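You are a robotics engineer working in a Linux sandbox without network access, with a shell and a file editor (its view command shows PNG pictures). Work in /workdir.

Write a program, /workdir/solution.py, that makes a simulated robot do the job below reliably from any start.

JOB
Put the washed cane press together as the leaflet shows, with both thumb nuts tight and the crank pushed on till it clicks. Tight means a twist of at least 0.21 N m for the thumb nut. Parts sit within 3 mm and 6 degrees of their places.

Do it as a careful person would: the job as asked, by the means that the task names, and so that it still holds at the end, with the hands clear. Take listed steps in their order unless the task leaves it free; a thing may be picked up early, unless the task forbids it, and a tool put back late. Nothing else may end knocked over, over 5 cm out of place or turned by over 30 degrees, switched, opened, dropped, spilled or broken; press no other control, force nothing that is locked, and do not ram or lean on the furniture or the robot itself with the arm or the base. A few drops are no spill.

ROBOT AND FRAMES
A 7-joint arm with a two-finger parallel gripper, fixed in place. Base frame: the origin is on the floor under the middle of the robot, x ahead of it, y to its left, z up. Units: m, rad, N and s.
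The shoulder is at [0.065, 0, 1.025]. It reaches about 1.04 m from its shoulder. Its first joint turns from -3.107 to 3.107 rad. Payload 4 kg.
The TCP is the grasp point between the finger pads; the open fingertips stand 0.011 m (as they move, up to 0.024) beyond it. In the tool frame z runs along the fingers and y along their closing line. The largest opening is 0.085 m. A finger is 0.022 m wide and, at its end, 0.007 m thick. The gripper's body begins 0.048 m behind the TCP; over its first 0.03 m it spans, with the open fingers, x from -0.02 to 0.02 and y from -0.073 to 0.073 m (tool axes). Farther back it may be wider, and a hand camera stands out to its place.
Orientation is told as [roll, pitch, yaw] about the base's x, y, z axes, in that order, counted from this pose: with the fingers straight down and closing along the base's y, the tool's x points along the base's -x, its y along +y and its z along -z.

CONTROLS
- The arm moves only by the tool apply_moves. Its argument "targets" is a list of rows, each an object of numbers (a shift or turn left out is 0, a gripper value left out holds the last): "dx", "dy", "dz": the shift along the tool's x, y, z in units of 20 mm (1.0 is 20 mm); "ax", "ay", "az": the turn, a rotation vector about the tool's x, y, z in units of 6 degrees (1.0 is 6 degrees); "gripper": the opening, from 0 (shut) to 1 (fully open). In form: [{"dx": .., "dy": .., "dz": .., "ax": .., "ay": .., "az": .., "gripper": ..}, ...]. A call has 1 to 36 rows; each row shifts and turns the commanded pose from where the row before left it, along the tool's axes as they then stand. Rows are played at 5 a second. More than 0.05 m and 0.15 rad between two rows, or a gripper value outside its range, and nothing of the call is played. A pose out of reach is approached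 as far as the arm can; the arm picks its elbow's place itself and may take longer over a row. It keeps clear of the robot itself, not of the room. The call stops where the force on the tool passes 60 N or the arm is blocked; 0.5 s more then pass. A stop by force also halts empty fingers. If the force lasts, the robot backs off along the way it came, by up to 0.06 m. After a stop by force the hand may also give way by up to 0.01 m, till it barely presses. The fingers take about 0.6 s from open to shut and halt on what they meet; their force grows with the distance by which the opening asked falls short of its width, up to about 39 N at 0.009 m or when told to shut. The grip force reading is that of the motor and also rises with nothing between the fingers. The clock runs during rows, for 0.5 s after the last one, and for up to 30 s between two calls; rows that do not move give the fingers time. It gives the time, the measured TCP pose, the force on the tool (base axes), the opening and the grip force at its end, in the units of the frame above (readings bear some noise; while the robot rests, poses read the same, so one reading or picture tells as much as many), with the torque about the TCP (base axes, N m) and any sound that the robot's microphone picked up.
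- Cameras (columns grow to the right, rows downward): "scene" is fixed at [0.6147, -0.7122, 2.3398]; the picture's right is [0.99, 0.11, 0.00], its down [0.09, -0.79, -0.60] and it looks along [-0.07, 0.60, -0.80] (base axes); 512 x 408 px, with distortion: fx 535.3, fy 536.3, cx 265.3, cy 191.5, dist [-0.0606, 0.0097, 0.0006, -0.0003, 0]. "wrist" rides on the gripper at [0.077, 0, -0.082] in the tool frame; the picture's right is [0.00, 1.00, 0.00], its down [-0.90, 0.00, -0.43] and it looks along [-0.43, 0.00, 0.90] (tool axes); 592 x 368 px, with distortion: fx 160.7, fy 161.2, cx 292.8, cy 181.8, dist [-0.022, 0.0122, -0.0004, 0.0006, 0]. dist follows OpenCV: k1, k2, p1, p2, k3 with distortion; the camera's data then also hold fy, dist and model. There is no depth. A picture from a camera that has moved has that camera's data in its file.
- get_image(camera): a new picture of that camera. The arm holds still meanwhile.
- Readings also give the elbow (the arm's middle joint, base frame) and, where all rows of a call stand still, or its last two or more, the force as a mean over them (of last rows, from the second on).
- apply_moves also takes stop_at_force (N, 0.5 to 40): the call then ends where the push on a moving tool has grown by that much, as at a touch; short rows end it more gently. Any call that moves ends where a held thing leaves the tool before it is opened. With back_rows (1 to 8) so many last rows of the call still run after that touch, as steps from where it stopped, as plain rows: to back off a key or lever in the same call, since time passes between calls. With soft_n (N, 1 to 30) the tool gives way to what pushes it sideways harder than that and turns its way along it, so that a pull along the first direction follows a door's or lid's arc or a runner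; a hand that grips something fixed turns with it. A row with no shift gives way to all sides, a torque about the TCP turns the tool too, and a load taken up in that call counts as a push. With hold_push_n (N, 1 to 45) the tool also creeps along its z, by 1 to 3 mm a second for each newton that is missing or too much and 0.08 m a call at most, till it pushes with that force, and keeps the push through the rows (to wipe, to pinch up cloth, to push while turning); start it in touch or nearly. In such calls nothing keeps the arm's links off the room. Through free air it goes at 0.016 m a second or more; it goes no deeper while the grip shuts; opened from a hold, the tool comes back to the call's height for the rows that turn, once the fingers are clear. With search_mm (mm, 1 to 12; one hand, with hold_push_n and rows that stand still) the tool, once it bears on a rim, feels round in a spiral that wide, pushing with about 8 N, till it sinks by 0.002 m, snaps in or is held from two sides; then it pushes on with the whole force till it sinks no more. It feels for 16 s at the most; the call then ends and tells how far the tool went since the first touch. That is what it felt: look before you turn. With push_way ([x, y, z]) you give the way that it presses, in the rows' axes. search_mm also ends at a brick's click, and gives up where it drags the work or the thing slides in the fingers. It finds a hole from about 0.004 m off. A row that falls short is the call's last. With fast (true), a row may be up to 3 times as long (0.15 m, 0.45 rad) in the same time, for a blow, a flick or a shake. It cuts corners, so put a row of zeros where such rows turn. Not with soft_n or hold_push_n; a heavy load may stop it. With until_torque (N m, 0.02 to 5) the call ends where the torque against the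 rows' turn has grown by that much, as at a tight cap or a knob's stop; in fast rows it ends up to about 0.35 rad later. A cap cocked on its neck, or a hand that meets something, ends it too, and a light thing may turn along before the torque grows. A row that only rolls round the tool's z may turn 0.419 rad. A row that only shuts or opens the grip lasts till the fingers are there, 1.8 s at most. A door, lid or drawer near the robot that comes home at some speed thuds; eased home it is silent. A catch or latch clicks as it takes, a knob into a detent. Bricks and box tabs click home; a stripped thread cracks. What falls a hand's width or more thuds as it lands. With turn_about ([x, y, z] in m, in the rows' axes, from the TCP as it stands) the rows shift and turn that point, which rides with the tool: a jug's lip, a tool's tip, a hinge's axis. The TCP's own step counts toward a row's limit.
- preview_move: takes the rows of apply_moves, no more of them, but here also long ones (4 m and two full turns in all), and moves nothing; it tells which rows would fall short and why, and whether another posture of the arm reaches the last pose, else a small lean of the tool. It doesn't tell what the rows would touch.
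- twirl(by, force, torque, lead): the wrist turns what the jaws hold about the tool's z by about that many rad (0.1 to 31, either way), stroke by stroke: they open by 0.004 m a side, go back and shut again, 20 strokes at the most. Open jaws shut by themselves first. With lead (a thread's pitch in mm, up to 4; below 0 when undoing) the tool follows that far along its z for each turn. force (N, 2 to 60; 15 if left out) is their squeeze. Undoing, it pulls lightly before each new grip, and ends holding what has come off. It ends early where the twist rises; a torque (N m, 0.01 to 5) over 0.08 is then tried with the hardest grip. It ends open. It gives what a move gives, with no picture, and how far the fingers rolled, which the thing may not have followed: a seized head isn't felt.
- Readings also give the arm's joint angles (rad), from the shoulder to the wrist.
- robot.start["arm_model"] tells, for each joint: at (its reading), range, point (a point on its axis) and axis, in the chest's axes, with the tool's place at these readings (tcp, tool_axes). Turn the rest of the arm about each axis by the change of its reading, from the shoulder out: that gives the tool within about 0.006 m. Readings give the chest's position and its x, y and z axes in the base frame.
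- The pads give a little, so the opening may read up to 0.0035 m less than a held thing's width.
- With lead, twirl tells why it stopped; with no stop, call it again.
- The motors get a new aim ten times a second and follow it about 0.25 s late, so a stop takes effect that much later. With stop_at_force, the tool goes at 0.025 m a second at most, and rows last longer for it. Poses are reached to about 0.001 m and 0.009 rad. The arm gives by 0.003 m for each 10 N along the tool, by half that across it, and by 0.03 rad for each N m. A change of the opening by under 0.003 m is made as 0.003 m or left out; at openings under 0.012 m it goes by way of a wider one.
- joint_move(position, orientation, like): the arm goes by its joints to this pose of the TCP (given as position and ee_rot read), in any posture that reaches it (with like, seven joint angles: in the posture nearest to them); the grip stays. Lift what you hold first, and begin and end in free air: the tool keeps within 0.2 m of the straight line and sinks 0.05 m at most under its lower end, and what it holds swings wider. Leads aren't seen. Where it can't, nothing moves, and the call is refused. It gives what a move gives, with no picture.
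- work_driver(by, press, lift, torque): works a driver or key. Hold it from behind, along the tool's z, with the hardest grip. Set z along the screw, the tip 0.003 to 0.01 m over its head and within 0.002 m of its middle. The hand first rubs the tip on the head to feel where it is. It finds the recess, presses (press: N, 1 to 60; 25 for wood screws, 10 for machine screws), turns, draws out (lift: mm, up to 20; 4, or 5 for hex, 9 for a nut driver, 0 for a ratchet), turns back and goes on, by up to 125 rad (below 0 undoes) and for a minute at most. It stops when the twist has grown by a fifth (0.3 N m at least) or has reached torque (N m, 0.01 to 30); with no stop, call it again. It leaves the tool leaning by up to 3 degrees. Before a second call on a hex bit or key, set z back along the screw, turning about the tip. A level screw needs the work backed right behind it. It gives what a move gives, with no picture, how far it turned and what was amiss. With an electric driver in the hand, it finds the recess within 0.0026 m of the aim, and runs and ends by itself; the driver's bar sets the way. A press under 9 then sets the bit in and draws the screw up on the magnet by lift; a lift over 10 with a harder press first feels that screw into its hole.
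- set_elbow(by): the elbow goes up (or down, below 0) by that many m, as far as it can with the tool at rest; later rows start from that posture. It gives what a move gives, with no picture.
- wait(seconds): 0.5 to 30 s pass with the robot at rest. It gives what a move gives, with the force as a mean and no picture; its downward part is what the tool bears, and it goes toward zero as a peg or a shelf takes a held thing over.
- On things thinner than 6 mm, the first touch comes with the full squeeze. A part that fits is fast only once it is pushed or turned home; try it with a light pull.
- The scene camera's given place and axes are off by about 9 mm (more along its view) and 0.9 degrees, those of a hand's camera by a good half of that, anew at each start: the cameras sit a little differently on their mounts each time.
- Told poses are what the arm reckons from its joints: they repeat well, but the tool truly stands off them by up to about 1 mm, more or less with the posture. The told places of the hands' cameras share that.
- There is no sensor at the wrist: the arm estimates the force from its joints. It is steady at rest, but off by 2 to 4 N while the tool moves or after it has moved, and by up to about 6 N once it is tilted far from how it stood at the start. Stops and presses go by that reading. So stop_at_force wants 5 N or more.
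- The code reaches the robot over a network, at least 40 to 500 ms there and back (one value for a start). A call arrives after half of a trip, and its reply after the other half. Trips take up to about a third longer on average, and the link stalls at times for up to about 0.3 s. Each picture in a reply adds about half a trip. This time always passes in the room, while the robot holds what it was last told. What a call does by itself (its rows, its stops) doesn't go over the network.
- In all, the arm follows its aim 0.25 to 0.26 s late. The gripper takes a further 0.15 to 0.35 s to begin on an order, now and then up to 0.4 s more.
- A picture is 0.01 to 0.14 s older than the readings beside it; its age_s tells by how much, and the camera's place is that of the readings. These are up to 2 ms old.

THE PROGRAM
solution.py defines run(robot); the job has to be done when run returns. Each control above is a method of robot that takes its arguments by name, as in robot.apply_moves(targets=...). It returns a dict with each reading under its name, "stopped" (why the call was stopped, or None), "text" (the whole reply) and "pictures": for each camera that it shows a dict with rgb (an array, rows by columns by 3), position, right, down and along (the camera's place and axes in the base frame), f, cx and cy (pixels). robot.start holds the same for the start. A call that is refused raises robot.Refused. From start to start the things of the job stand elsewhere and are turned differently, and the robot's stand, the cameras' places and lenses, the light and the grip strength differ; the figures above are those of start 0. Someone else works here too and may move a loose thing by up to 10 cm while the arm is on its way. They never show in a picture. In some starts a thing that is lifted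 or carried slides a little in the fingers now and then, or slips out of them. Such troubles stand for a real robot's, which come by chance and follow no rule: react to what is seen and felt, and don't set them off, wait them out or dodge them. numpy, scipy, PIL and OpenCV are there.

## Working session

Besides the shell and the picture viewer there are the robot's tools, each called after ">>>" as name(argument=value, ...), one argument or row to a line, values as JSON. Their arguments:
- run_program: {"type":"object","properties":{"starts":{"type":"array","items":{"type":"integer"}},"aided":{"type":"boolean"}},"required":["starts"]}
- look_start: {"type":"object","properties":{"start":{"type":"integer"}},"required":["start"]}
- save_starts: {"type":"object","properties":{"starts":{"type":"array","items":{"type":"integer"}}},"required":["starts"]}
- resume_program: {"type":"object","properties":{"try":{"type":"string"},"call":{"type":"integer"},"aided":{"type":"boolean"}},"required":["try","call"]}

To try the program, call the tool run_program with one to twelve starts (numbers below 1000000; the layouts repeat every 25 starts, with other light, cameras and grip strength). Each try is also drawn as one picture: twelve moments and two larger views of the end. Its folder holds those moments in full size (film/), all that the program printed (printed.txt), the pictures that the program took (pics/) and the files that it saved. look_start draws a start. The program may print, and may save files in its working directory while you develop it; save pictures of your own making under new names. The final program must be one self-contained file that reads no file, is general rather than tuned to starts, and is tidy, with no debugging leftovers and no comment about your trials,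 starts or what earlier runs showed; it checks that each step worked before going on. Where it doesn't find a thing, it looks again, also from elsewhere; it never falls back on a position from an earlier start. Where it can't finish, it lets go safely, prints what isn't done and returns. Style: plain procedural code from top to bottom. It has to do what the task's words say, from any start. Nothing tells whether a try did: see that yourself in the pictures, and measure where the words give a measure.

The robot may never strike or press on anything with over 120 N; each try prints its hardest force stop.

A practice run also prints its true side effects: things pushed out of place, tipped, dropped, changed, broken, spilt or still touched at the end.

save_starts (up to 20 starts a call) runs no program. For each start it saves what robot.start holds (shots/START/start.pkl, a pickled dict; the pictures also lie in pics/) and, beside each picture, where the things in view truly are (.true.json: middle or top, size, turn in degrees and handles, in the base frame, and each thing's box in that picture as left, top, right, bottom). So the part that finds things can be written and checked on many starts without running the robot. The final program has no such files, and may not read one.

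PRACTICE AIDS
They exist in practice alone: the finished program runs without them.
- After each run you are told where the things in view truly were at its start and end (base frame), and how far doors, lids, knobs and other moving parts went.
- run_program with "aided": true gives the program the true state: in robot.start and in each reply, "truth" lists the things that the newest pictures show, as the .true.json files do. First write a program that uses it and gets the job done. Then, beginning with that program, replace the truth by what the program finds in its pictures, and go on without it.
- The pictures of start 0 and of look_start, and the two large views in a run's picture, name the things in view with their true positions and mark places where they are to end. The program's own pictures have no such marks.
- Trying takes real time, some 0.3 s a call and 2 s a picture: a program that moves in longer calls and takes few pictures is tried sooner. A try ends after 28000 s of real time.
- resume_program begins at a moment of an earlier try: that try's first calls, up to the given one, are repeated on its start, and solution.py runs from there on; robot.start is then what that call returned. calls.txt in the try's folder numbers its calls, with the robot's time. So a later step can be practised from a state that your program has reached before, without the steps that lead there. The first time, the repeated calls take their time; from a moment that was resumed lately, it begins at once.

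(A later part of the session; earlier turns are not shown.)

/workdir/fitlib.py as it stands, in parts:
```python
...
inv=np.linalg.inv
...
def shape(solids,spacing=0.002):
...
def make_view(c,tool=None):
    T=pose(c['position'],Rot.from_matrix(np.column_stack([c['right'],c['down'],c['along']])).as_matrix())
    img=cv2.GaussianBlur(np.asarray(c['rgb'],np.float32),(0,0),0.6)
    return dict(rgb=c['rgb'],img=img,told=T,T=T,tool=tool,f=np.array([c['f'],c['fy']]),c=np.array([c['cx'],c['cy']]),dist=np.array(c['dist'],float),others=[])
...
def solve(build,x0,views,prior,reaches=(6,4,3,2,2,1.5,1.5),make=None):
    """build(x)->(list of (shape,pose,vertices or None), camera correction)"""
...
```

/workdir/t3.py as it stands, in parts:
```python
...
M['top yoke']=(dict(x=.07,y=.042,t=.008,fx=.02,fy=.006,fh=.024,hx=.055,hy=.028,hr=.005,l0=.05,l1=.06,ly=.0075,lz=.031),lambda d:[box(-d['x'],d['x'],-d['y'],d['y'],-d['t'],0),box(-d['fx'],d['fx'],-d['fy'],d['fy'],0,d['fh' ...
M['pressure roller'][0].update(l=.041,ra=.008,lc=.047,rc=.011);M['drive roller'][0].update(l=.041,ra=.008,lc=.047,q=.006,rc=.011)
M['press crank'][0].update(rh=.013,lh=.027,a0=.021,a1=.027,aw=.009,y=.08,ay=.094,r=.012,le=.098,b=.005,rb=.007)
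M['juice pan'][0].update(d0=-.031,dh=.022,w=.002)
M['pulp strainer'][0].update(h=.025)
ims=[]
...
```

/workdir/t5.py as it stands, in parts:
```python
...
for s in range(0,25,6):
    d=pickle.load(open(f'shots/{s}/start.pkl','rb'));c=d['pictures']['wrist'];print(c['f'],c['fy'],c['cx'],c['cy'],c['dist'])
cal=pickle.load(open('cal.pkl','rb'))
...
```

```bash
cd /workdir; mkdir -p src; cat > src/a_shapes.py <<'E'
"""Puts the cane press together in the leaflet's order.

Every thing is a set of convex solids. Its pose comes from fitting the edges of these solids to the hand
camera's pictures; the same solids serve to plan grips and paths that touch nothing else.
Poses are 4 x 4 matrices in m. The press frame's axes: x to the crank side, y to the back, z up from the table.
"""
from itertools import product
from types import SimpleNamespace

import cv2
import numpy as np
from numpy.linalg import inv, norm
from scipy.spatial import ConvexHull
from scipy.spatial.transform import Rotation

MM = 0.001
PI = np.pi
X, Y, Z = np.eye(3)
W = SimpleNamespace()       # what is known of the robot and the table at present


# ---------------------------------------------------------------- poses and solids

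def pose(place=(0, 0, 0), turn=(0, 0, 0)):
    """A pose from a place and a rotation vector or matrix."""
    T = np.eye(4)
    T[:3, 3] = place
    T[:3, :3] = turn if np.ndim(turn) == 2 else Rotation.from_rotvec(turn).as_matrix()
    return T


def spin(turn):
    return pose(turn=turn)


def carry(T, points):
    return np.asarray(points) @ T[:3, :3].T + T[:3, 3]


def turn_of(T):
    return Rotation.from_matrix(T[:3, :3]).as_rotvec()


def apart(A, B):
    """Distance and angle between two poses."""
    return norm(A[:3, 3] - B[:3, 3]), norm(turn_of(inv(A) @ B))


def nudged(T, step, about):
    """T shifted by step[:3] and turned by step[3:] about a point, all in the outer axes."""
    return pose(about + step[:3], step[3:]) @ pose(-about) @ T


def box(x0, x1, y0, y1, z0, z1):
    return np.array(list(product((x0, x1), (y0, y1), (z0, z1))), float)


def lathe(axis, profile, centre=(0, 0), sides=28):
    """A solid of revolution about an axis (0, 1, 2) from (height, radius) pairs."""
    turns = np.arange(sides) * 2 * PI / sides
    points = [(h, centre[0] + r * np.cos(t), centre[1] + r * np.sin(t)) for h, r in profile for t in turns]
    return np.roll(points, axis, axis=1)


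def tray(x, y, height, wall):
    return [box(-x, x, -y, y, 0, wall), box(-x, wall - x, -y, y, wall, height), box(x - wall, x, -y, y, wall, height),
            box(wall - x, x - wall, -y, wall - y, wall, height), box(wall - x, x - wall, y - wall, y, wall, height)]


def depths(model, points):
    """How far each point lies outside each solid (negative inside)."""
    return np.maximum.reduceat(points @ model.planes[:, :3].T + model.planes[:, 3], model.first, axis=1)


def make_model(solids_mm, spacing=2.0):
    """Face planes of the solids, and points along their free edges with direction and the two face normals."""
    solids = [np.asarray(s, float) * MM for s in solids_mm]
    planes, first, edges = [], [], []
    for k, corners in enumerate(solids):
        hull = ConvexHull(corners)
        first.append(len(planes))
        planes += list(np.unique(hull.equations.round(7), axis=0))
        for i, side in product(range(len(hull.simplices)), range(3)):
            j = hull.neighbors[i, side]
            if j > i and hull.equations[i, :3] @ hull.equations[j, :3] < 0.9999:
                ends = corners[np.delete(hull.simplices[i], side)]
                edges.append((k, ends[0], ends[1] - ends[0], hull.equations[[i, j], :3]))
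    owner, start, run, normals = (np.array(column) for column in zip(*edges))
    corners = np.vstack(solids)
    model = SimpleNamespace(solids=solids, corners=corners, planes=np.array(planes), first=np.array(first),
                            middle=(corners.min(0) + corners.max(0)) / 2)
    model.radius = norm(corners - model.middle, axis=1).max()
    length = norm(run, axis=1)
    count = np.maximum(1, np.round(length / (spacing * MM)).astype(int))
    e = np.repeat(np.arange(len(edges)), count)
    points = start[e] + run[e] * np.concatenate([(np.arange(n) + 0.5) / n for n in count])[:, None]
    along, normals = run[e] / length[e, None], normals[e]
    free = np.ones(len(points), bool)
    for k in (0, 1):
        beyond = np.cross(along, normals[:, k])
        beyond *= np.sign((beyond * normals[:, 1 - k]).sum(1))[:, None]
        outside = depths(model, points + 2e-4 * beyond - 1e-4 * normals[:, k])
        outside[np.arange(len(points)), owner[e]] = 1
        free &= outside.min(1) > 0
    model.points, model.along, model.normals = points[free], along[free], normals[free]
    model.length = (length / count)[e][free]
    model.sharp = (model.normals[:, 0] * model.normals[:, 1]).sum(1) < 0.8
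    return model


def is_hidden(model, eye, points):
    """Whether the solids block the line from the eye to each point (model axes)."""
    height = model.planes[:, :3] @ eye + model.planes[:, 3] + 5e-5
    slope = (points - eye) @ model.planes[:, :3].T
    slope[np.abs(slope) < 1e-12] = 1e-12
    meet = -height / slope
    enter = np.maximum.reduceat(np.where(slope < 0, meet, 0), model.first, axis=1)
    leave = np.minimum.reduceat(np.where(slope > 0, meet, 1), model.first, axis=1)
    return (np.maximum(enter, 0) < np.minimum(leave, 1)).any(1)


# ---------------------------------------------------------------- the press and its parts (sizes in mm)

BASE_TOP, SLOT_FOOT, CHEEK_TOP, STUD_TOP = 10, 108, 198, 224
STUDS = [(55, 28), (-55, -28)]


def frame_solids():
    solids = [box(-85, 85, -130, 75, 0, BASE_TOP), box(-30, 30, -119, -115, BASE_TOP, BASE_TOP + 4.5),
              box(-30, 30, 58, 62, BASE_TOP, BASE_TOP + 4.5)]
    post = [(8.6, SLOT_FOOT), (42, SLOT_FOOT), (42, CHEEK_TOP), (11.5, CHEEK_TOP), (8.6, CHEEK_TOP - 5)]
    for side in (1, -1):
        solids.append(box(49 * side, 61 * side, -42, 42, BASE_TOP, SLOT_FOOT))
        solids += [[(x * side, y * end, z) for x in (49, 61) for y, z in post] for end in (1, -1)]
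    return solids + [lathe(2, [(CHEEK_TOP, 3.3), (STUD_TOP, 3.3)], stud, 12) for stud in STUDS]


def roller_solids(radius, shaft_end):
    return [lathe(0, [(-41, radius), (41, radius)]), lathe(0, [(-47, 10), (47, 10)], sides=16),
            lathe(0, [(-68, 8), (shaft_end, 8)], sides=16)]


def block_solids():
    flange = [(11.5, 2.5), (11.5, 34), (10.5, 34), (7.7, 31), (7.7, 5.5), (10.5, 2.5)]
    return [[(x * side, y, z) for y in (-14, 14) for x, z in flange] for side in (1, -1)] + [
        box(-7.7, 7.7, -7.5, 7.5, 0, 37)]


MODELS = {
    "frame": make_model(frame_solids(), 3),
    "pan": make_model(tray(46.5, 85, 32, 1.5) + [box(-45, 45, -30.6, -28.8, 1.5, 22)], 3),
    "strainer": make_model(tray(42.5, 25, 25, 2.5) + [box(-11.5, 11.5, -2.5, 2.5, 2.5, 52)]),
    "drive roller": make_model(roller_solids(24, 76) + [
        np.vstack([box(76, 91, -6.2, 6.2, -6.2, 6.2), box(94, 95, -3.5, 3.5, -3.5, 3.5)])], 2.5),
    "block": make_model(block_solids(), 1.5),
    "pressure roller": make_model(roller_solids(23, 68), 2.5),
    "yoke": make_model([box(-70, 70, -42, 42, 0, 8), box(-20.5, 20.5, -6.3, 6.3, 8, 32.5),
                        box(50, 60, -7.3, 7.3, -22, 0), box(-60, -50, -7.3, 7.3, -22, 0)]
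                       + [lathe(2, [(8, 5), (8.2, 5)], stud, 16) for stud in STUDS], 2.5),
    "nut": make_model([lathe(2, [(2.5, 15.8), (18, 15.8)], sides=24), lathe(2, [(0, 10), (2.5, 10)], sides=16),
                       lathe(2, [(18, 3.9), (18.2, 3.9)], sides=12)], 1.5),
    "crank": make_model([lathe(0, [(0, 13), (27.5, 13)], sides=24), box(21, 27.3, 0, 93, -7.5, 7.5),
                         lathe(0, [(27.3, 8.5), (33, 12.5), (92, 12.5), (98, 8.5)], (82, 0), 20)]),
    "cradle": make_model([box(-45, 45, -82, 82, 0, 6)], 4),
    "yoke rest": make_model([box(-35, 35, -45, 45, 0, 6), box(-35, 35, -40, -28, 6, 24), box(-35, 35, 28, 40, 6, 24)], 3),
}
E
cat > src/b_hand.py <<'E'


# ---------------------------------------------------------------- the hand (tool axes, mm)

FULL_OPEN = 0.085


def tip_of(opening):
    """How far the fingertips stand beyond the TCP; they swing on links."""
    return np.sqrt(0.0571 ** 2 - (opening / 2 - 0.0049) ** 2) - 0.0325


def hand_solids(opening):
    half, tip = opening / 2 / MM, tip_of(opening) / MM
    solids = []
    for s in (1, -1):
        solids.append(box(-11, 11, s * half, s * (half + 7.5), tip - 38, tip))
        solids.append([(x, s * y, z) for x in (-11, 11) for y, z in
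                       ((half + 7, tip - 6), (half + 12, tip - 12), (half + 15, tip - 38), (half + 7, tip - 38))])
        solids.append([(x, s * y, z) for x in (-19.5, 19.5) for y, z in
                       ((half + 2, tip - 39), (half + 14, tip - 37), (half + 31, tip - 58), (half / 3 + 59, -78),
                        (45, -100), (8, -100), (8, -82), (half + 2, tip - 48))])
    return solids + [box(-31, 31, -38, 38, -100, -68), lathe(2, [(-145, 39), (-88, 39)], sides=12)]


def pad_model(opening):
    """The edges of the two finger pads that show clearly in the hand camera."""
    half, tip = opening / 2 / MM, tip_of(opening) / MM
    model = make_model([box(-11, 11, s * (half + 1.2), s * (half + 7.6), tip - 37.5, tip) for s in (1, -1)]
                       + [box(-11, 10.6, s * half, s * (half + 1.2), tip - 37.5, tip) for s in (1, -1)], 1)
    x, y, z = model.points.T / MM
    clear = np.where(np.abs(y) > half + 1.1, x > 10.9, (np.abs(y) < half + 0.1) & (x < 10.4) & (z > tip - 37))
    for field in ("points", "along", "normals", "length", "sharp"):
        setattr(model, field, getattr(model, field)[clear])
    return model
E
cat > src/c_vision.py <<'E'


# ---------------------------------------------------------------- pictures

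OPPONENT = np.array([[0.58, 0.58, 0.58], [1.4, -1.4, 0], [0.8, 0.8, -1.6]], np.float32)


def make_view(picture, tool=None, opening=None):
    """A picture with its camera's data; tool and opening are given for the hand camera."""
    axes = Rotation.from_matrix(np.column_stack([picture["right"], picture["down"], picture["along"]]))
    told = pose(picture["position"], axes.as_matrix())
    rgb = cv2.GaussianBlur(np.asarray(picture["rgb"], np.float32), (0, 0), 0.6)
    view = SimpleNamespace(rgb=rgb, told=told, camera=told, tool=tool, opening=opening, hand=[],
                           focal=np.array([picture["f"], picture.get("fy", picture["f"])]),
                           centre=np.array([picture["cx"], picture["cy"]]),
                           dist=np.array(picture.get("dist", np.zeros(5)), float))
    if tool is not None:
        view.camera = told @ W.mount
        view.hand = [(make_model(hand_solids(opening), 50), tool)]
    grey = W.grey if tool is not None and W.grey is not None else table_grey(rgb)
    view.balanced = rgb / grey
    view.contrast = (view.balanced * 150) @ OPPONENT.T
    view.colours = {}
    return view


def table_grey(rgb):
    """The colour of the grey table: the middle of the picture's dull, fairly bright pixels."""
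    spots = rgb[::3, ::3].reshape(-1, 3) + 1
    spots = spots[spots.min(1) > 0.8 * np.median(spots.min(1))]
    grey = np.median(spots, axis=0)
    for _ in range(3):
        tint = np.ptp(spots / grey, axis=1) / (spots / grey).mean(1)
        grey = np.median(spots[tint <= np.median(tint)], axis=0)
    return grey.astype(np.float32)


def ramp(value, low, high):
    return np.clip((value - low) / (high - low), 0, 1)


def colour_map(view, colour):
    """How well each pixel has this colour, from 0 to 1."""
    if colour not in view.colours:
        r, g, b = np.moveaxis(view.balanced, 2, 0) + 0.03
        top, low = np.maximum(np.maximum(r, g), b), np.minimum(np.minimum(r, g), b)
        strength = (top - low) / top
        hue = (g - b) / np.maximum(r - b, 0.02)
        warm = ramp(strength, 0.2, 0.35) * ramp(r / top, 0.9, 0.98)
        view.colours[colour] = {
            "green": lambda: ramp(g / np.maximum(r, b), 1.08, 1.2),
            "red": lambda: warm * ramp(hue, 0.24, 0.14) * ramp(r / g, 1.4, 1.7),
            "brown": lambda: warm * ramp(hue, 0.08, 0.16) * ramp(hue, 0.5, 0.4),
            "wood": lambda: warm * ramp(hue, 0.33, 0.43) * ramp(hue, 0.72, 0.62),
            "brass": lambda: warm * ramp(hue, 0.5, 0.6) * ramp(strength, 0.42, 0.58),
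            "black": lambda: ramp(top, 0.68, 0.5) * ramp(strength, 0.35, 0.2),
            "steel": lambda: ramp(top, 0.35, 0.55) * ramp(strength, 0.3, 0.18),
        }[colour]().astype(np.float32)
    return view.colours[colour]


def pixels(view, points, camera=None):
    seen = carry(inv(view.camera if camera is None else camera), points)
    depth = np.maximum(seen[..., 2], 1e-3)
    x, y = seen[..., 0] / depth, seen[..., 1] / depth
    k1, k2, p1, p2, k3 = view.dist
    r = np.minimum(x * x + y * y, 6)
    gain = 1 + r * (k1 + r * (k2 + r * k3))
    return np.stack([x * gain + 2 * p1 * x * y + p2 * (r + 2 * x * x),
                     y * gain + p1 * (r + 2 * y * y) + 2 * p2 * x * y], -1) * view.focal + view.centre


def sample(image, spots):
    spots = np.clip(spots, -1e4, 1e4).astype(np.float32)
    return cv2.remap(image, spots[..., 0], spots[..., 1], cv2.INTER_LINEAR, borderMode=cv2.BORDER_REPLICATE)


def in_sight(view, points, blockers):
    """Which points lie inside the picture with neither the hand nor a blocker in front of them."""
    spots = pixels(view, points)
    shown = ((spots > 3) & (spots < np.array(view.rgb.shape[1::-1]) - 4)).all(1)
    shown &= (points - view.camera[:3, 3]) @ view.camera[:3, 2] > 0.01
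    for model, T in view.hand + list(blockers):
        if shown.any():
            back = inv(T)
            shown[shown] = ~is_hidden(model, carry(back, view.camera[:3, 3]), carry(back, points[shown]))
    return shown


def outline(view, model, T, blockers=()):
    """The edge points that show: in model axes, in the picture, their normals there, and their weights."""
    eye = carry(inv(T), view.camera[:3, 3])
    facing = (model.normals * (eye - model.points)[:, None]).sum(2) > 0
    shown = np.flatnonzero((facing[:, 0] != facing[:, 1]) | (facing[:, 0] & model.sharp))
    shown = shown[in_sight(view, carry(T, model.points[shown]), [(model, T), *blockers])]
    points = model.points[shown]
    spots = pixels(view, carry(T, points))
    run = pixels(view, carry(T, points + model.along[shown] * model.length[shown, None])) - spots
    size = norm(run, axis=1) + 1e-9
    return points, spots, run[:, ::-1] * [1, -1] / size[:, None], np.minimum(size, 4)


def edges_near(view, spots, normals, reach):
    """For each spot the offset along its normal to the likeliest edge, and that edge's clearness."""
    steps = np.arange(-np.ceil(2 * reach) - 2, np.ceil(2 * reach) + 3) / 2
    line = spots[:, None] + steps[:, None] * normals[:, None]
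    along = (normals[:, ::-1] * [1, -1])[:, None]
    profile = sum(sample(view.contrast, line + k * along) for k in (-1.2, 0, 1.2)) / 3
    slope = norm(profile[:, 2:] - profile[:, :-2], axis=2)
    left, mid, right = slope[:, :-2], slope[:, 1:-1], slope[:, 2:]
    peak = (mid >= left) & (mid > right)
    offset = np.where(peak, steps[2:-2] + 0.25 * (left - right) / np.minimum(left - 2 * mid + right, -1e-6), 0)
    clear = peak * mid ** 2 / (mid ** 2 + 80)
    best = (np.sqrt(mid) * clear * np.exp(-2 * (offset / reach) ** 2)).argmax(1)
    rows = np.arange(len(spots))
    return offset[rows, best], clear[rows, best]


def fit_edges(sights_at, slack, reaches):
    """Least squares of model edges on picture edges.

    sights_at(x) lists (view, camera pose, model, model pose, blockers) for the unknowns x, which start at zero
    and are expected to stay within about slack. Returns x.
    """
    x = np.zeros(len(slack))
    free = np.flatnonzero(slack)
    stiffness = 1 / np.square(np.asarray(slack)[free])
    for reach in reaches:
        marks = []
        for view, camera, model, T, blockers in sights_at(x):
            view.camera = camera
            points, spots, normals, weights = outline(view, model, T, blockers)
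            offsets, clear = edges_near(view, spots, normals, reach) if len(points) else (weights, weights)
            marks.append((points, spots + normals * offsets[:, None], normals, weights * clear))

        def misses(at):
            return np.concatenate([((pixels(view, carry(T, points), camera) - spots) * normals).sum(1)
                                   for (view, camera, _, T, _), (points, spots, normals, _) in zip(sights_at(at), marks)])

        miss = misses(x)
        slopes = np.column_stack([(misses(x + 1e-5 * np.eye(len(x))[k]) - miss) / 1e-5 for k in free])
        weights = np.concatenate([mark[3] for mark in marks]) / 4
        step = np.zeros(len(free))
        for _ in range(5):
            trust = slopes.T * (weights / (1 + ((miss + slopes @ step) / (0.25 * reach)) ** 2))
            step = -np.linalg.solve(trust @ slopes + np.diag(stiffness), trust @ miss + stiffness * x[free])
        x[free] += step
    return x


def edge_support(views, model, T, blockers=()):
    """The share of the outline that lies on an edge in the pictures, and the outline's length in pixels."""
    found = total = 0
    for view in views:
        points, spots, normals, weights = outline(view, model, T, blockers)
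        if len(points):
            offsets, clear = edges_near(view, spots, normals, 2.5)
            found += (weights * clear * np.exp(-offsets ** 2)).sum()
            total += weights.sum()
    return found / max(total, 20), total


def refine(views, model, T, slack, blockers=(), reaches=(3, 2, 1.5, 1.5), axes=np.eye(3)):
    """The pose near T that fits best. slack: expected shifts and turns along and about the given axes."""
    about = carry(T, model.middle)

    def moved(x):
        return nudged(T, np.concatenate([axes @ x[:3], axes @ x[3:]]), about)

    def sights_at(x):
        at = moved(x)
        return [(view, view.camera, model, at, blockers) for view in views]

    return moved(fit_edges(sights_at, slack, reaches))


def edge_field(contrast, blur):
    """Edge directions as doubled angles, so that both sides of a line count alike and clutter cancels."""
    smooth = cv2.GaussianBlur(contrast, (0, 0), blur)
    gx, gy = (cv2.Sobel(smooth, cv2.CV_32F, *order) * blur / 4 for order in ((1, 0), (0, 1)))
    xx, yy, xy = (gx * gx).sum(2), (gy * gy).sum(2), (gx * gy).sum(2)
    return np.dstack([xx - yy, 2 * xy]) / (xx + yy + 60)[..., None]


def slide(views, model, T, shifts, blockers=()):
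    """How well the outline would lie on edges after each of these small shifts."""
    score, total = np.zeros(len(shifts)), 0
    for view in views:
        points, _, normals, weights = outline(view, model, T, blockers)
        if len(points):
            if not hasattr(view, "field"):
                view.field = edge_field(view.contrast, 0.7)
            some = slice(None, None, 1 + len(points) // 120)
            doubled = np.column_stack([normals[:, 0] ** 2 - normals[:, 1] ** 2, 2 * normals[:, 0] * normals[:, 1]])
            field = sample(view.field, pixels(view, carry(T, points[some]) + shifts[:, None]))
            score += (field * doubled[some]).sum(2) @ weights[some] * weights.sum() / weights[some].sum()
            total += weights.sum()
    return score / max(total, 20)


def shift_grid(span, step, first=X, second=Y):
    steps = np.arange(-round(span / step), round(span / step) + 1) * step
    return np.array([a * first + b * second for a, b in product(steps, steps)])
E
cat > dev.py <<'E'
import pickle,json,glob,sys,time
import numpy as np, cv2
def load(*parts):
    g={}
    for f in sorted(glob.glob('/workdir/src/*.py')):
        exec(compile(open(f).read(),f,'exec'),g)
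    return g
_g=load();globals().update({k:v for k,v in _g.items() if not k.startswith('__')})
def grid(ims,out,cols,labels=None):
    h=max(i.shape[0] for i in ims);w=max(i.shape[1] for i in ims)
    rows=(len(ims)+cols-1)//cols
    M=np.zeros((rows*h,cols*w,3),np.uint8)
    for k,i in enumerate(ims):
        i=np.ascontiguousarray(np.clip(i,0,255).astype(np.uint8)[...,::-1])
        if labels: cv2.putText(i,str(labels[k]),(3,16),0,0.5,(255,0,255),2)
        M[k//cols*h:k//cols*h+i.shape[0],k%cols*w:k%cols*w+i.shape[1]]=i
    cv2.imwrite(out,M)
def draw(v,items,P,half,size,blockers=()):
    u=pixels(v,np.array([P],float))[0];s=size/(2*half)
    A=np.array([[s,0,size/2-s*u[0]],[0,s,size/2-s*u[1]]])
    im=np.clip(cv2.warpAffine(v.rgb,A,(size,size),flags=cv2.INTER_CUBIC),0,255).astype(np.uint8)
    for m,T in items:
        p,uv,n,w=outline(v,m,T,blockers)
        for q in uv*s+A[:,2]: cv2.circle(im,(int(q[0]*16),int(q[1]*16)),10,(255,0,255),-1,cv2.LINE_AA,4)
    return im
def truth(s): return json.load(open(f'/workdir/shots/{s%25}/pics/000_scene.true.json'))['things']
E
cat > t6.py <<'E'
from dev import *
W.mount=np.eye(4);W.grey=None
out={};ims=[]
for s in range(25):
    d=pickle.load(open(f'shots/{s}/start.pkl','rb'));v=make_view(d['pictures']['scene'])
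    g=np.mgrid[0.2:0.9:.005,-.6:.7:.005].transpose(1,2,0)
    sc=sum(cv2.blur(sample(colour_map(v,'green'),pixels(v,np.dstack([g,np.full(g.shape[:2],z)]))),(25,25)) for z in(.75,.8,.85,.9))
    p=g[np.unravel_index(sc.argmax(),sc.shape)];m=MODELS['frame'];best=(0,);sh=shift_grid(.07,.005)
    for a in np.radians(np.arange(-180,0,5)):
        T=pose([*p,.74],a*Z);c=slide([v],m,T,sh);best=max(best,(c.max(),a,c.argmax()))
    T=pose(sh[best[2]]+[*p,.74],best[1]*Z);T=refine([v],m,T,[.01,.01,.02,0,0,.05]);T=refine([v],m,T,[.01,.01,.02,0,0,.05])
    out[s]=T;az=np.degrees(np.arctan2(T[1,3],T[0,3]-.06))
    print(s,T[:3,3].round(3),'r %.2f az %.0f back %.0f'%(np.hypot(T[1,3],T[0,3]-.06),az,np.degrees(turn_of(T)[2])+90),'%.2f %.2f'%(best[0],edge_support([v],m,T)[0]))
pickle.dump(out,open('frames_scene.pkl','wb'))
rel={}
for s,T in out.items():
    for t in truth(s): rel.setdefault(t['name'],[]).append([*carry(inv(T),t['centre'])[:2],(t['yaw']-np.degrees(turn_of(T)[2])+180)%360-180])
for k,v in rel.items(): print(k,np.min(v,0).round(2),np.max(v,0).round(2))
E
time python3 t6.py
```

```text
0 [0.537 0.348 0.731] r 0.59 az 36 back 45 0.62 0.54
1 [0.515 0.387 0.762] r 0.60 az 40 back 45 0.59 0.54
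2 [0.575 0.073 0.747] r 0.52 az 8 back -1 0.59 0.62
3 [0.544 0.297 0.736] r 0.57 az 32 back 45 0.59 0.64
4 [ 0.568 -0.191  0.736] r 0.54 az -21 back 1 0.51 0.60
5 [0.552 0.278 0.737] r 0.57 az 29 back 46 0.60 0.65
6 [0.571 0.344 0.736] r 0.62 az 34 back 45 0.65 0.60
7 [0.574 0.36  0.736] r 0.63 az 35 back 44 0.61 0.62
8 [0.516 0.326 0.741] r 0.56 az 36 back 46 0.67 0.64
9 [0.468 0.369 0.734] r 0.55 az 42 back 46 0.62 0.58
10 [0.521 0.335 0.753] r 0.57 az 36 back 45 0.55 0.64
11 [0.515 0.308 0.742] r 0.55 az 34 back 45 0.63 0.57
12 [0.484 0.393 0.739] r 0.58 az 43 back 46 0.57 0.52
13 [0.5   0.371 0.742] r 0.58 az 40 back 45 0.64 0.61
14 [0.44  0.398 0.741] r 0.55 az 46 back 45 0.53 0.61
15 [0.49  0.369 0.727] r 0.57 az 41 back 45 0.54 0.57
16 [0.55  0.331 0.735] r 0.59 az 34 back 45 0.48 0.60
17 [ 0.538 -0.103  0.738] r 0.49 az -12 back -1 0.60 0.59
18 [ 0.549 -0.186  0.725] r 0.52 az -21 back -0 0.54 0.61
19 [0.577 0.307 0.731] r 0.60 az 31 back 45 0.67 0.68
20 [ 0.531 -0.037  0.742] r 0.47 az -5 back 1 0.56 0.56
21 [ 0.561 -0.276  0.763] r 0.57 az -29 back 0 0.65 0.66
22 [0.605 0.227 0.737] r 0.59 az 23 back 45 0.61 0.61
23 [0.46  0.212 0.743] r 0.45 az 28 back -0 0.62 0.57
24 [0.547 0.278 0.743] r 0.56 az 30 back 45 0.62 0.61
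juice pan [  -0.46   -0.23 -179.91] [-1.1000e-01  8.0000e-02  1.7934e+02]
pulp strainer [  -0.27   -0.18 -173.51] [6.0000e-02 2.4000e-01 1.7922e+02]
drive roller [ 1.6000e-01 -1.7000e-01 -1.7675e+02] [2.8000e-01 7.0000e-02 1.6949e+02]
bearing block [  -0.4    -0.26 -174.26] [  0.32   0.2  178.09]
pressure roller [ 0.14 -0.08 63.78] [  0.27   0.16 134.25]
top yoke [  -0.49   -0.17 -144.01] [-8.0000e-02  2.3000e-01  1.7428e+02]
thumb nut [  -0.51   -0.29 -142.69] [7.0000e-02 1.8000e-01 1.6187e+02]
press crank [ 0.21 -0.23 53.31] [ 4.2000e-01 -3.0000e-02  1.1942e+02]
yoke rest [-0.37 -0.01 -0.94] [-0.33  0.02  0.31]
roller cradle [  0.24   0.02 -10.93] [ 0.25  0.07 -6.13]
real	0m13.316s
user	0m13.418s
sys	0m0.165s
```

```bash
cd /workdir; ls; ls src; wc -l src/*; cat dev.py; cat src/a_shapes.py
```

```text
base0.py
cal.pkl
cal2.pkl
dev.py
ex1.py
ex2.py
ex3.py
fitframe.py
fitlib.py
fitparts.py
frames_scene.pkl
mont.py
parts.py
pics
runs
shots
solution.py
src
start0
t1.py
t2.py
t3.py
t4.py
t5.py
t6.py
v
view.py
a_shapes.py
b_hand.py
c_vision.py
  166 src/a_shapes.py
   35 src/b_hand.py
  203 src/c_vision.py
  404 total
import pickle,json,glob,sys,time
import numpy as np, cv2
def load(*parts):
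    g={}
    for f in sorted(glob.glob('/workdir/src/*.py')):
        exec(compile(open(f).read(),f,'exec'),g)
    return g
_g=load();globals().update({k:v for k,v in _g.items() if not k.startswith('__')})
def grid(ims,out,cols,labels=None):
    h=max(i.shape[0] for i in ims);w=max(i.shape[1] for i in ims)
    rows=(len(ims)+cols-1)//cols
    M=np.zeros((rows*h,cols*w,3),np.uint8)
    for k,i in enumerate(ims):
        i=np.ascontiguousarray(np.clip(i,0,255).astype(np.uint8)[...,::-1])
        if labels: cv2.putText(i,str(labels[k]),(3,16),0,0.5,(255,0,255),2)
        M[k//cols*h:k//cols*h+i.shape[0],k%cols*w:k%cols*w+i.shape[1]]=i
    cv2.imwrite(out,M)
def draw(v,items,P,half,size,blockers=()):
    u=pixels(v,np.array([P],float))[0];s=size/(2*half)
    A=np.array([[s,0,size/2-s*u[0]],[0,s,size/2-s*u[1]]])
    im=np.clip(cv2.warpAffine(v.rgb,A,(size,size),flags=cv2.INTER_CUBIC),0,255).astype(np.uint8)
    for m,T in items:
        p,uv,n,w=outline(v,m,T,blockers)
        for q in uv*s+A[:,2]: cv2.circle(im,(int(q[0]*16),int(q[1]*16)),10,(255,0,255),-1,cv2.LINE_AA,4)
    return im
def truth(s): return json.load(open(f'/workdir/shots/{s%25}/pics/000_scene.true.json'))['things']
"""Puts the cane press together in the leaflet's order.

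Every thing is a set of convex solids. Its pose comes from fitting the edges of these solids to the hand
camera's pictures; the same solids serve to plan grips and paths that touch nothing else.
Poses are 4 x 4 matrices in m. The press frame's axes: x to the crank side, y to the back, z up from the table.
"""
from itertools import product
from types import SimpleNamespace

import cv2
import numpy as np
from numpy.linalg import inv, norm
from scipy.spatial import ConvexHull
from scipy.spatial.transform import Rotation

MM = 0.001
PI = np.pi
X, Y, Z = np.eye(3)
W = SimpleNamespace()       # what is known of the robot and the table at present


# ---------------------------------------------------------------- poses and solids

def pose(place=(0, 0, 0), turn=(0, 0, 0)):
    """A pose from a place and a rotation vector or matrix."""
    T = np.eye(4)
    T[:3, 3] = place
    T[:3, :3] = turn if np.ndim(turn) == 2 else Rotation.from_rotvec(turn).as_matrix()
    return T


def spin(turn):
    return pose(turn=turn)


def carry(T, points):
    return np.asarray(points) @ T[:3, :3].T + T[:3, 3]


def turn_of(T):
    return Rotation.from_matrix(T[:3, :3]).as_rotvec()


def apart(A, B):
    """Distance and angle between two poses."""
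    return norm(A[:3, 3] - B[:3, 3]), norm(turn_of(inv(A) @ B))


def nudged(T, step, about):
    """T shifted by step[:3] and turned by step[3:] about a point, all in the outer axes."""
    return pose(about + step[:3], step[3:]) @ pose(-about) @ T


def box(x0, x1, y0, y1, z0, z1):
    return np.array(list(product((x0, x1), (y0, y1), (z0, z1))), float)


def lathe(axis, profile, centre=(0, 0), sides=28):
    """A solid of revolution about an axis (0, 1, 2) from (height, radius) pairs."""
    turns = np.arange(sides) * 2 * PI / sides
    points = [(h, centre[0] + r * np.cos(t), centre[1] + r * np.sin(t)) for h, r in profile for t in turns]
    return np.roll(points, axis, axis=1)


def tray(x, y, height, wall):
    return [box(-x, x, -y, y, 0, wall), box(-x, wall - x, -y, y, wall, height), box(x - wall, x, -y, y, wall, height),
            box(wall - x, x - wall, -y, wall - y, wall, height), box(wall - x, x - wall, y - wall, y, wall, height)]


def depths(model, points):
    """How far each point lies outside each solid (negative inside)."""
    return np.maximum.reduceat(points @ model.planes[:, :3].T + model.planes[:, 3], model.first, axis=1)


def make_model(solids_mm, spacing=2.0):
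    """Face planes of the solids, and points along their free edges with direction and the two face normals."""
    solids = [np.asarray(s, float) * MM for s in solids_mm]
    planes, first, edges = [], [], []
    for k, corners in enumerate(solids):
        hull = ConvexHull(corners)
        first.append(len(planes))
        planes += list(np.unique(hull.equations.round(7), axis=0))
        for i, side in product(range(len(hull.simplices)), range(3)):
            j = hull.neighbors[i, side]
            if j > i and hull.equations[i, :3] @ hull.equations[j, :3] < 0.9999:
                ends = corners[np.delete(hull.simplices[i], side)]
                edges.append((k, ends[0], ends[1] - ends[0], hull.equations[[i, j], :3]))
    owner, start, run, normals = (np.array(column) for column in zip(*edges))
    corners = np.vstack(solids)
    model = SimpleNamespace(solids=solids, corners=corners, planes=np.array(planes), first=np.array(first),
                            middle=(corners.min(0) + corners.max(0)) / 2)
    model.radius = norm(corners - model.middle, axis=1).max()
    length = norm(run, axis=1)
    count = np.maximum(1, np.round(length / (spacing * MM)).astype(int))
    e = np.repeat(np.arange(len(edges)), count)
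    points = start[e] + run[e] * np.concatenate([(np.arange(n) + 0.5) / n for n in count])[:, None]
    along, normals = run[e] / length[e, None], normals[e]
    free = np.ones(len(points), bool)
    for k in (0, 1):
        beyond = np.cross(along, normals[:, k])
        beyond *= np.sign((beyond * normals[:, 1 - k]).sum(1))[:, None]
        outside = depths(model, points + 2e-4 * beyond - 1e-4 * normals[:, k])
        outside[np.arange(len(points)), owner[e]] = 1
        free &= outside.min(1) > 0
    model.points, model.along, model.normals = points[free], along[free], normals[free]
    model.length = (length / count)[e][free]
    model.sharp = (model.normals[:, 0] * model.normals[:, 1]).sum(1) < 0.8
    return model


def is_hidden(model, eye, points):
    """Whether the solids block the line from the eye to each point (model axes)."""
    height = model.planes[:, :3] @ eye + model.planes[:, 3] + 5e-5
    slope = (points - eye) @ model.planes[:, :3].T
    slope[np.abs(slope) < 1e-12] = 1e-12
    meet = -height / slope
    enter = np.maximum.reduceat(np.where(slope < 0, meet, 0), model.first, axis=1)
    leave = np.minimum.reduceat(np.where(slope > 0, meet, 1), model.first, axis=1)
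    return (np.maximum(enter, 0) < np.minimum(leave, 1)).any(1)


# ---------------------------------------------------------------- the press and its parts (sizes in mm)

BASE_TOP, SLOT_FOOT, CHEEK_TOP, STUD_TOP = 10, 108, 198, 224
STUDS = [(55, 28), (-55, -28)]


def frame_solids():
    solids = [box(-85, 85, -130, 75, 0, BASE_TOP), box(-30, 30, -119, -115, BASE_TOP, BASE_TOP + 4.5),
              box(-30, 30, 58, 62, BASE_TOP, BASE_TOP + 4.5)]
    post = [(8.6, SLOT_FOOT), (42, SLOT_FOOT), (42, CHEEK_TOP), (11.5, CHEEK_TOP), (8.6, CHEEK_TOP - 5)]
    for side in (1, -1):
        solids.append(box(49 * side, 61 * side, -42, 42, BASE_TOP, SLOT_FOOT))
        solids += [[(x * side, y * end, z) for x in (49, 61) for y, z in post] for end in (1, -1)]
    return solids + [lathe(2, [(CHEEK_TOP, 3.3), (STUD_TOP, 3.3)], stud, 12) for stud in STUDS]


def roller_solids(radius, shaft_end):
    return [lathe(0, [(-41, radius), (41, radius)]), lathe(0, [(-47, 10), (47, 10)], sides=16),
            lathe(0, [(-68, 8), (shaft_end, 8)], sides=16)]


def block_solids():
    flange = [(11.5, 2.5), (11.5, 34), (10.5, 34), (7.7, 31), (7.7, 5.5), (10.5, 2.5)]
    return [[(x * side, y, z) for y in (-14, 14) for x, z in flange] for side in (1, -1)] + [
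        box(-7.7, 7.7, -7.5, 7.5, 0, 37)]


MODELS = {
    "frame": make_model(frame_solids(), 3),
    "pan": make_model(tray(46.5, 85, 32, 1.5) + [box(-45, 45, -30.6, -28.8, 1.5, 22)], 3),
    "strainer": make_model(tray(42.5, 25, 25, 2.5) + [box(-11.5, 11.5, -2.5, 2.5, 2.5, 52)]),
    "drive roller": make_model(roller_solids(24, 76) + [
        np.vstack([box(76, 91, -6.2, 6.2, -6.2, 6.2), box(94, 95, -3.5, 3.5, -3.5, 3.5)])], 2.5),
    "block": make_model(block_solids(), 1.5),
    "pressure roller": make_model(roller_solids(23, 68), 2.5),
    "yoke": make_model([box(-70, 70, -42, 42, 0, 8), box(-20.5, 20.5, -6.3, 6.3, 8, 32.5),
                        box(50, 60, -7.3, 7.3, -22, 0), box(-60, -50, -7.3, 7.3, -22, 0)]
                       + [lathe(2, [(8, 5), (8.2, 5)], stud, 16) for stud in STUDS], 2.5),
    "nut": make_model([lathe(2, [(2.5, 15.8), (18, 15.8)], sides=24), lathe(2, [(0, 10), (2.5, 10)], sides=16),
                       lathe(2, [(18, 3.9), (18.2, 3.9)], sides=12)], 1.5),
    "crank": make_model([lathe(0, [(0, 13), (27.5, 13)], sides=24), box(21, 27.3, 0, 93, -7.5, 7.5),
                         lathe(0, [(27.3, 8.5), (33, 12.5), (92, 12.5), (98, 8.5)], (82, 0), 20)]),
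    "cradle": make_model([box(-45, 45, -82, 82, 0, 6)], 4),
    "yoke rest": make_model([box(-35, 35, -45, 45, 0, 6), box(-35, 35, -40, -28, 6, 24), box(-35, 35, 28, 40, 6, 24)], 3),
}
```

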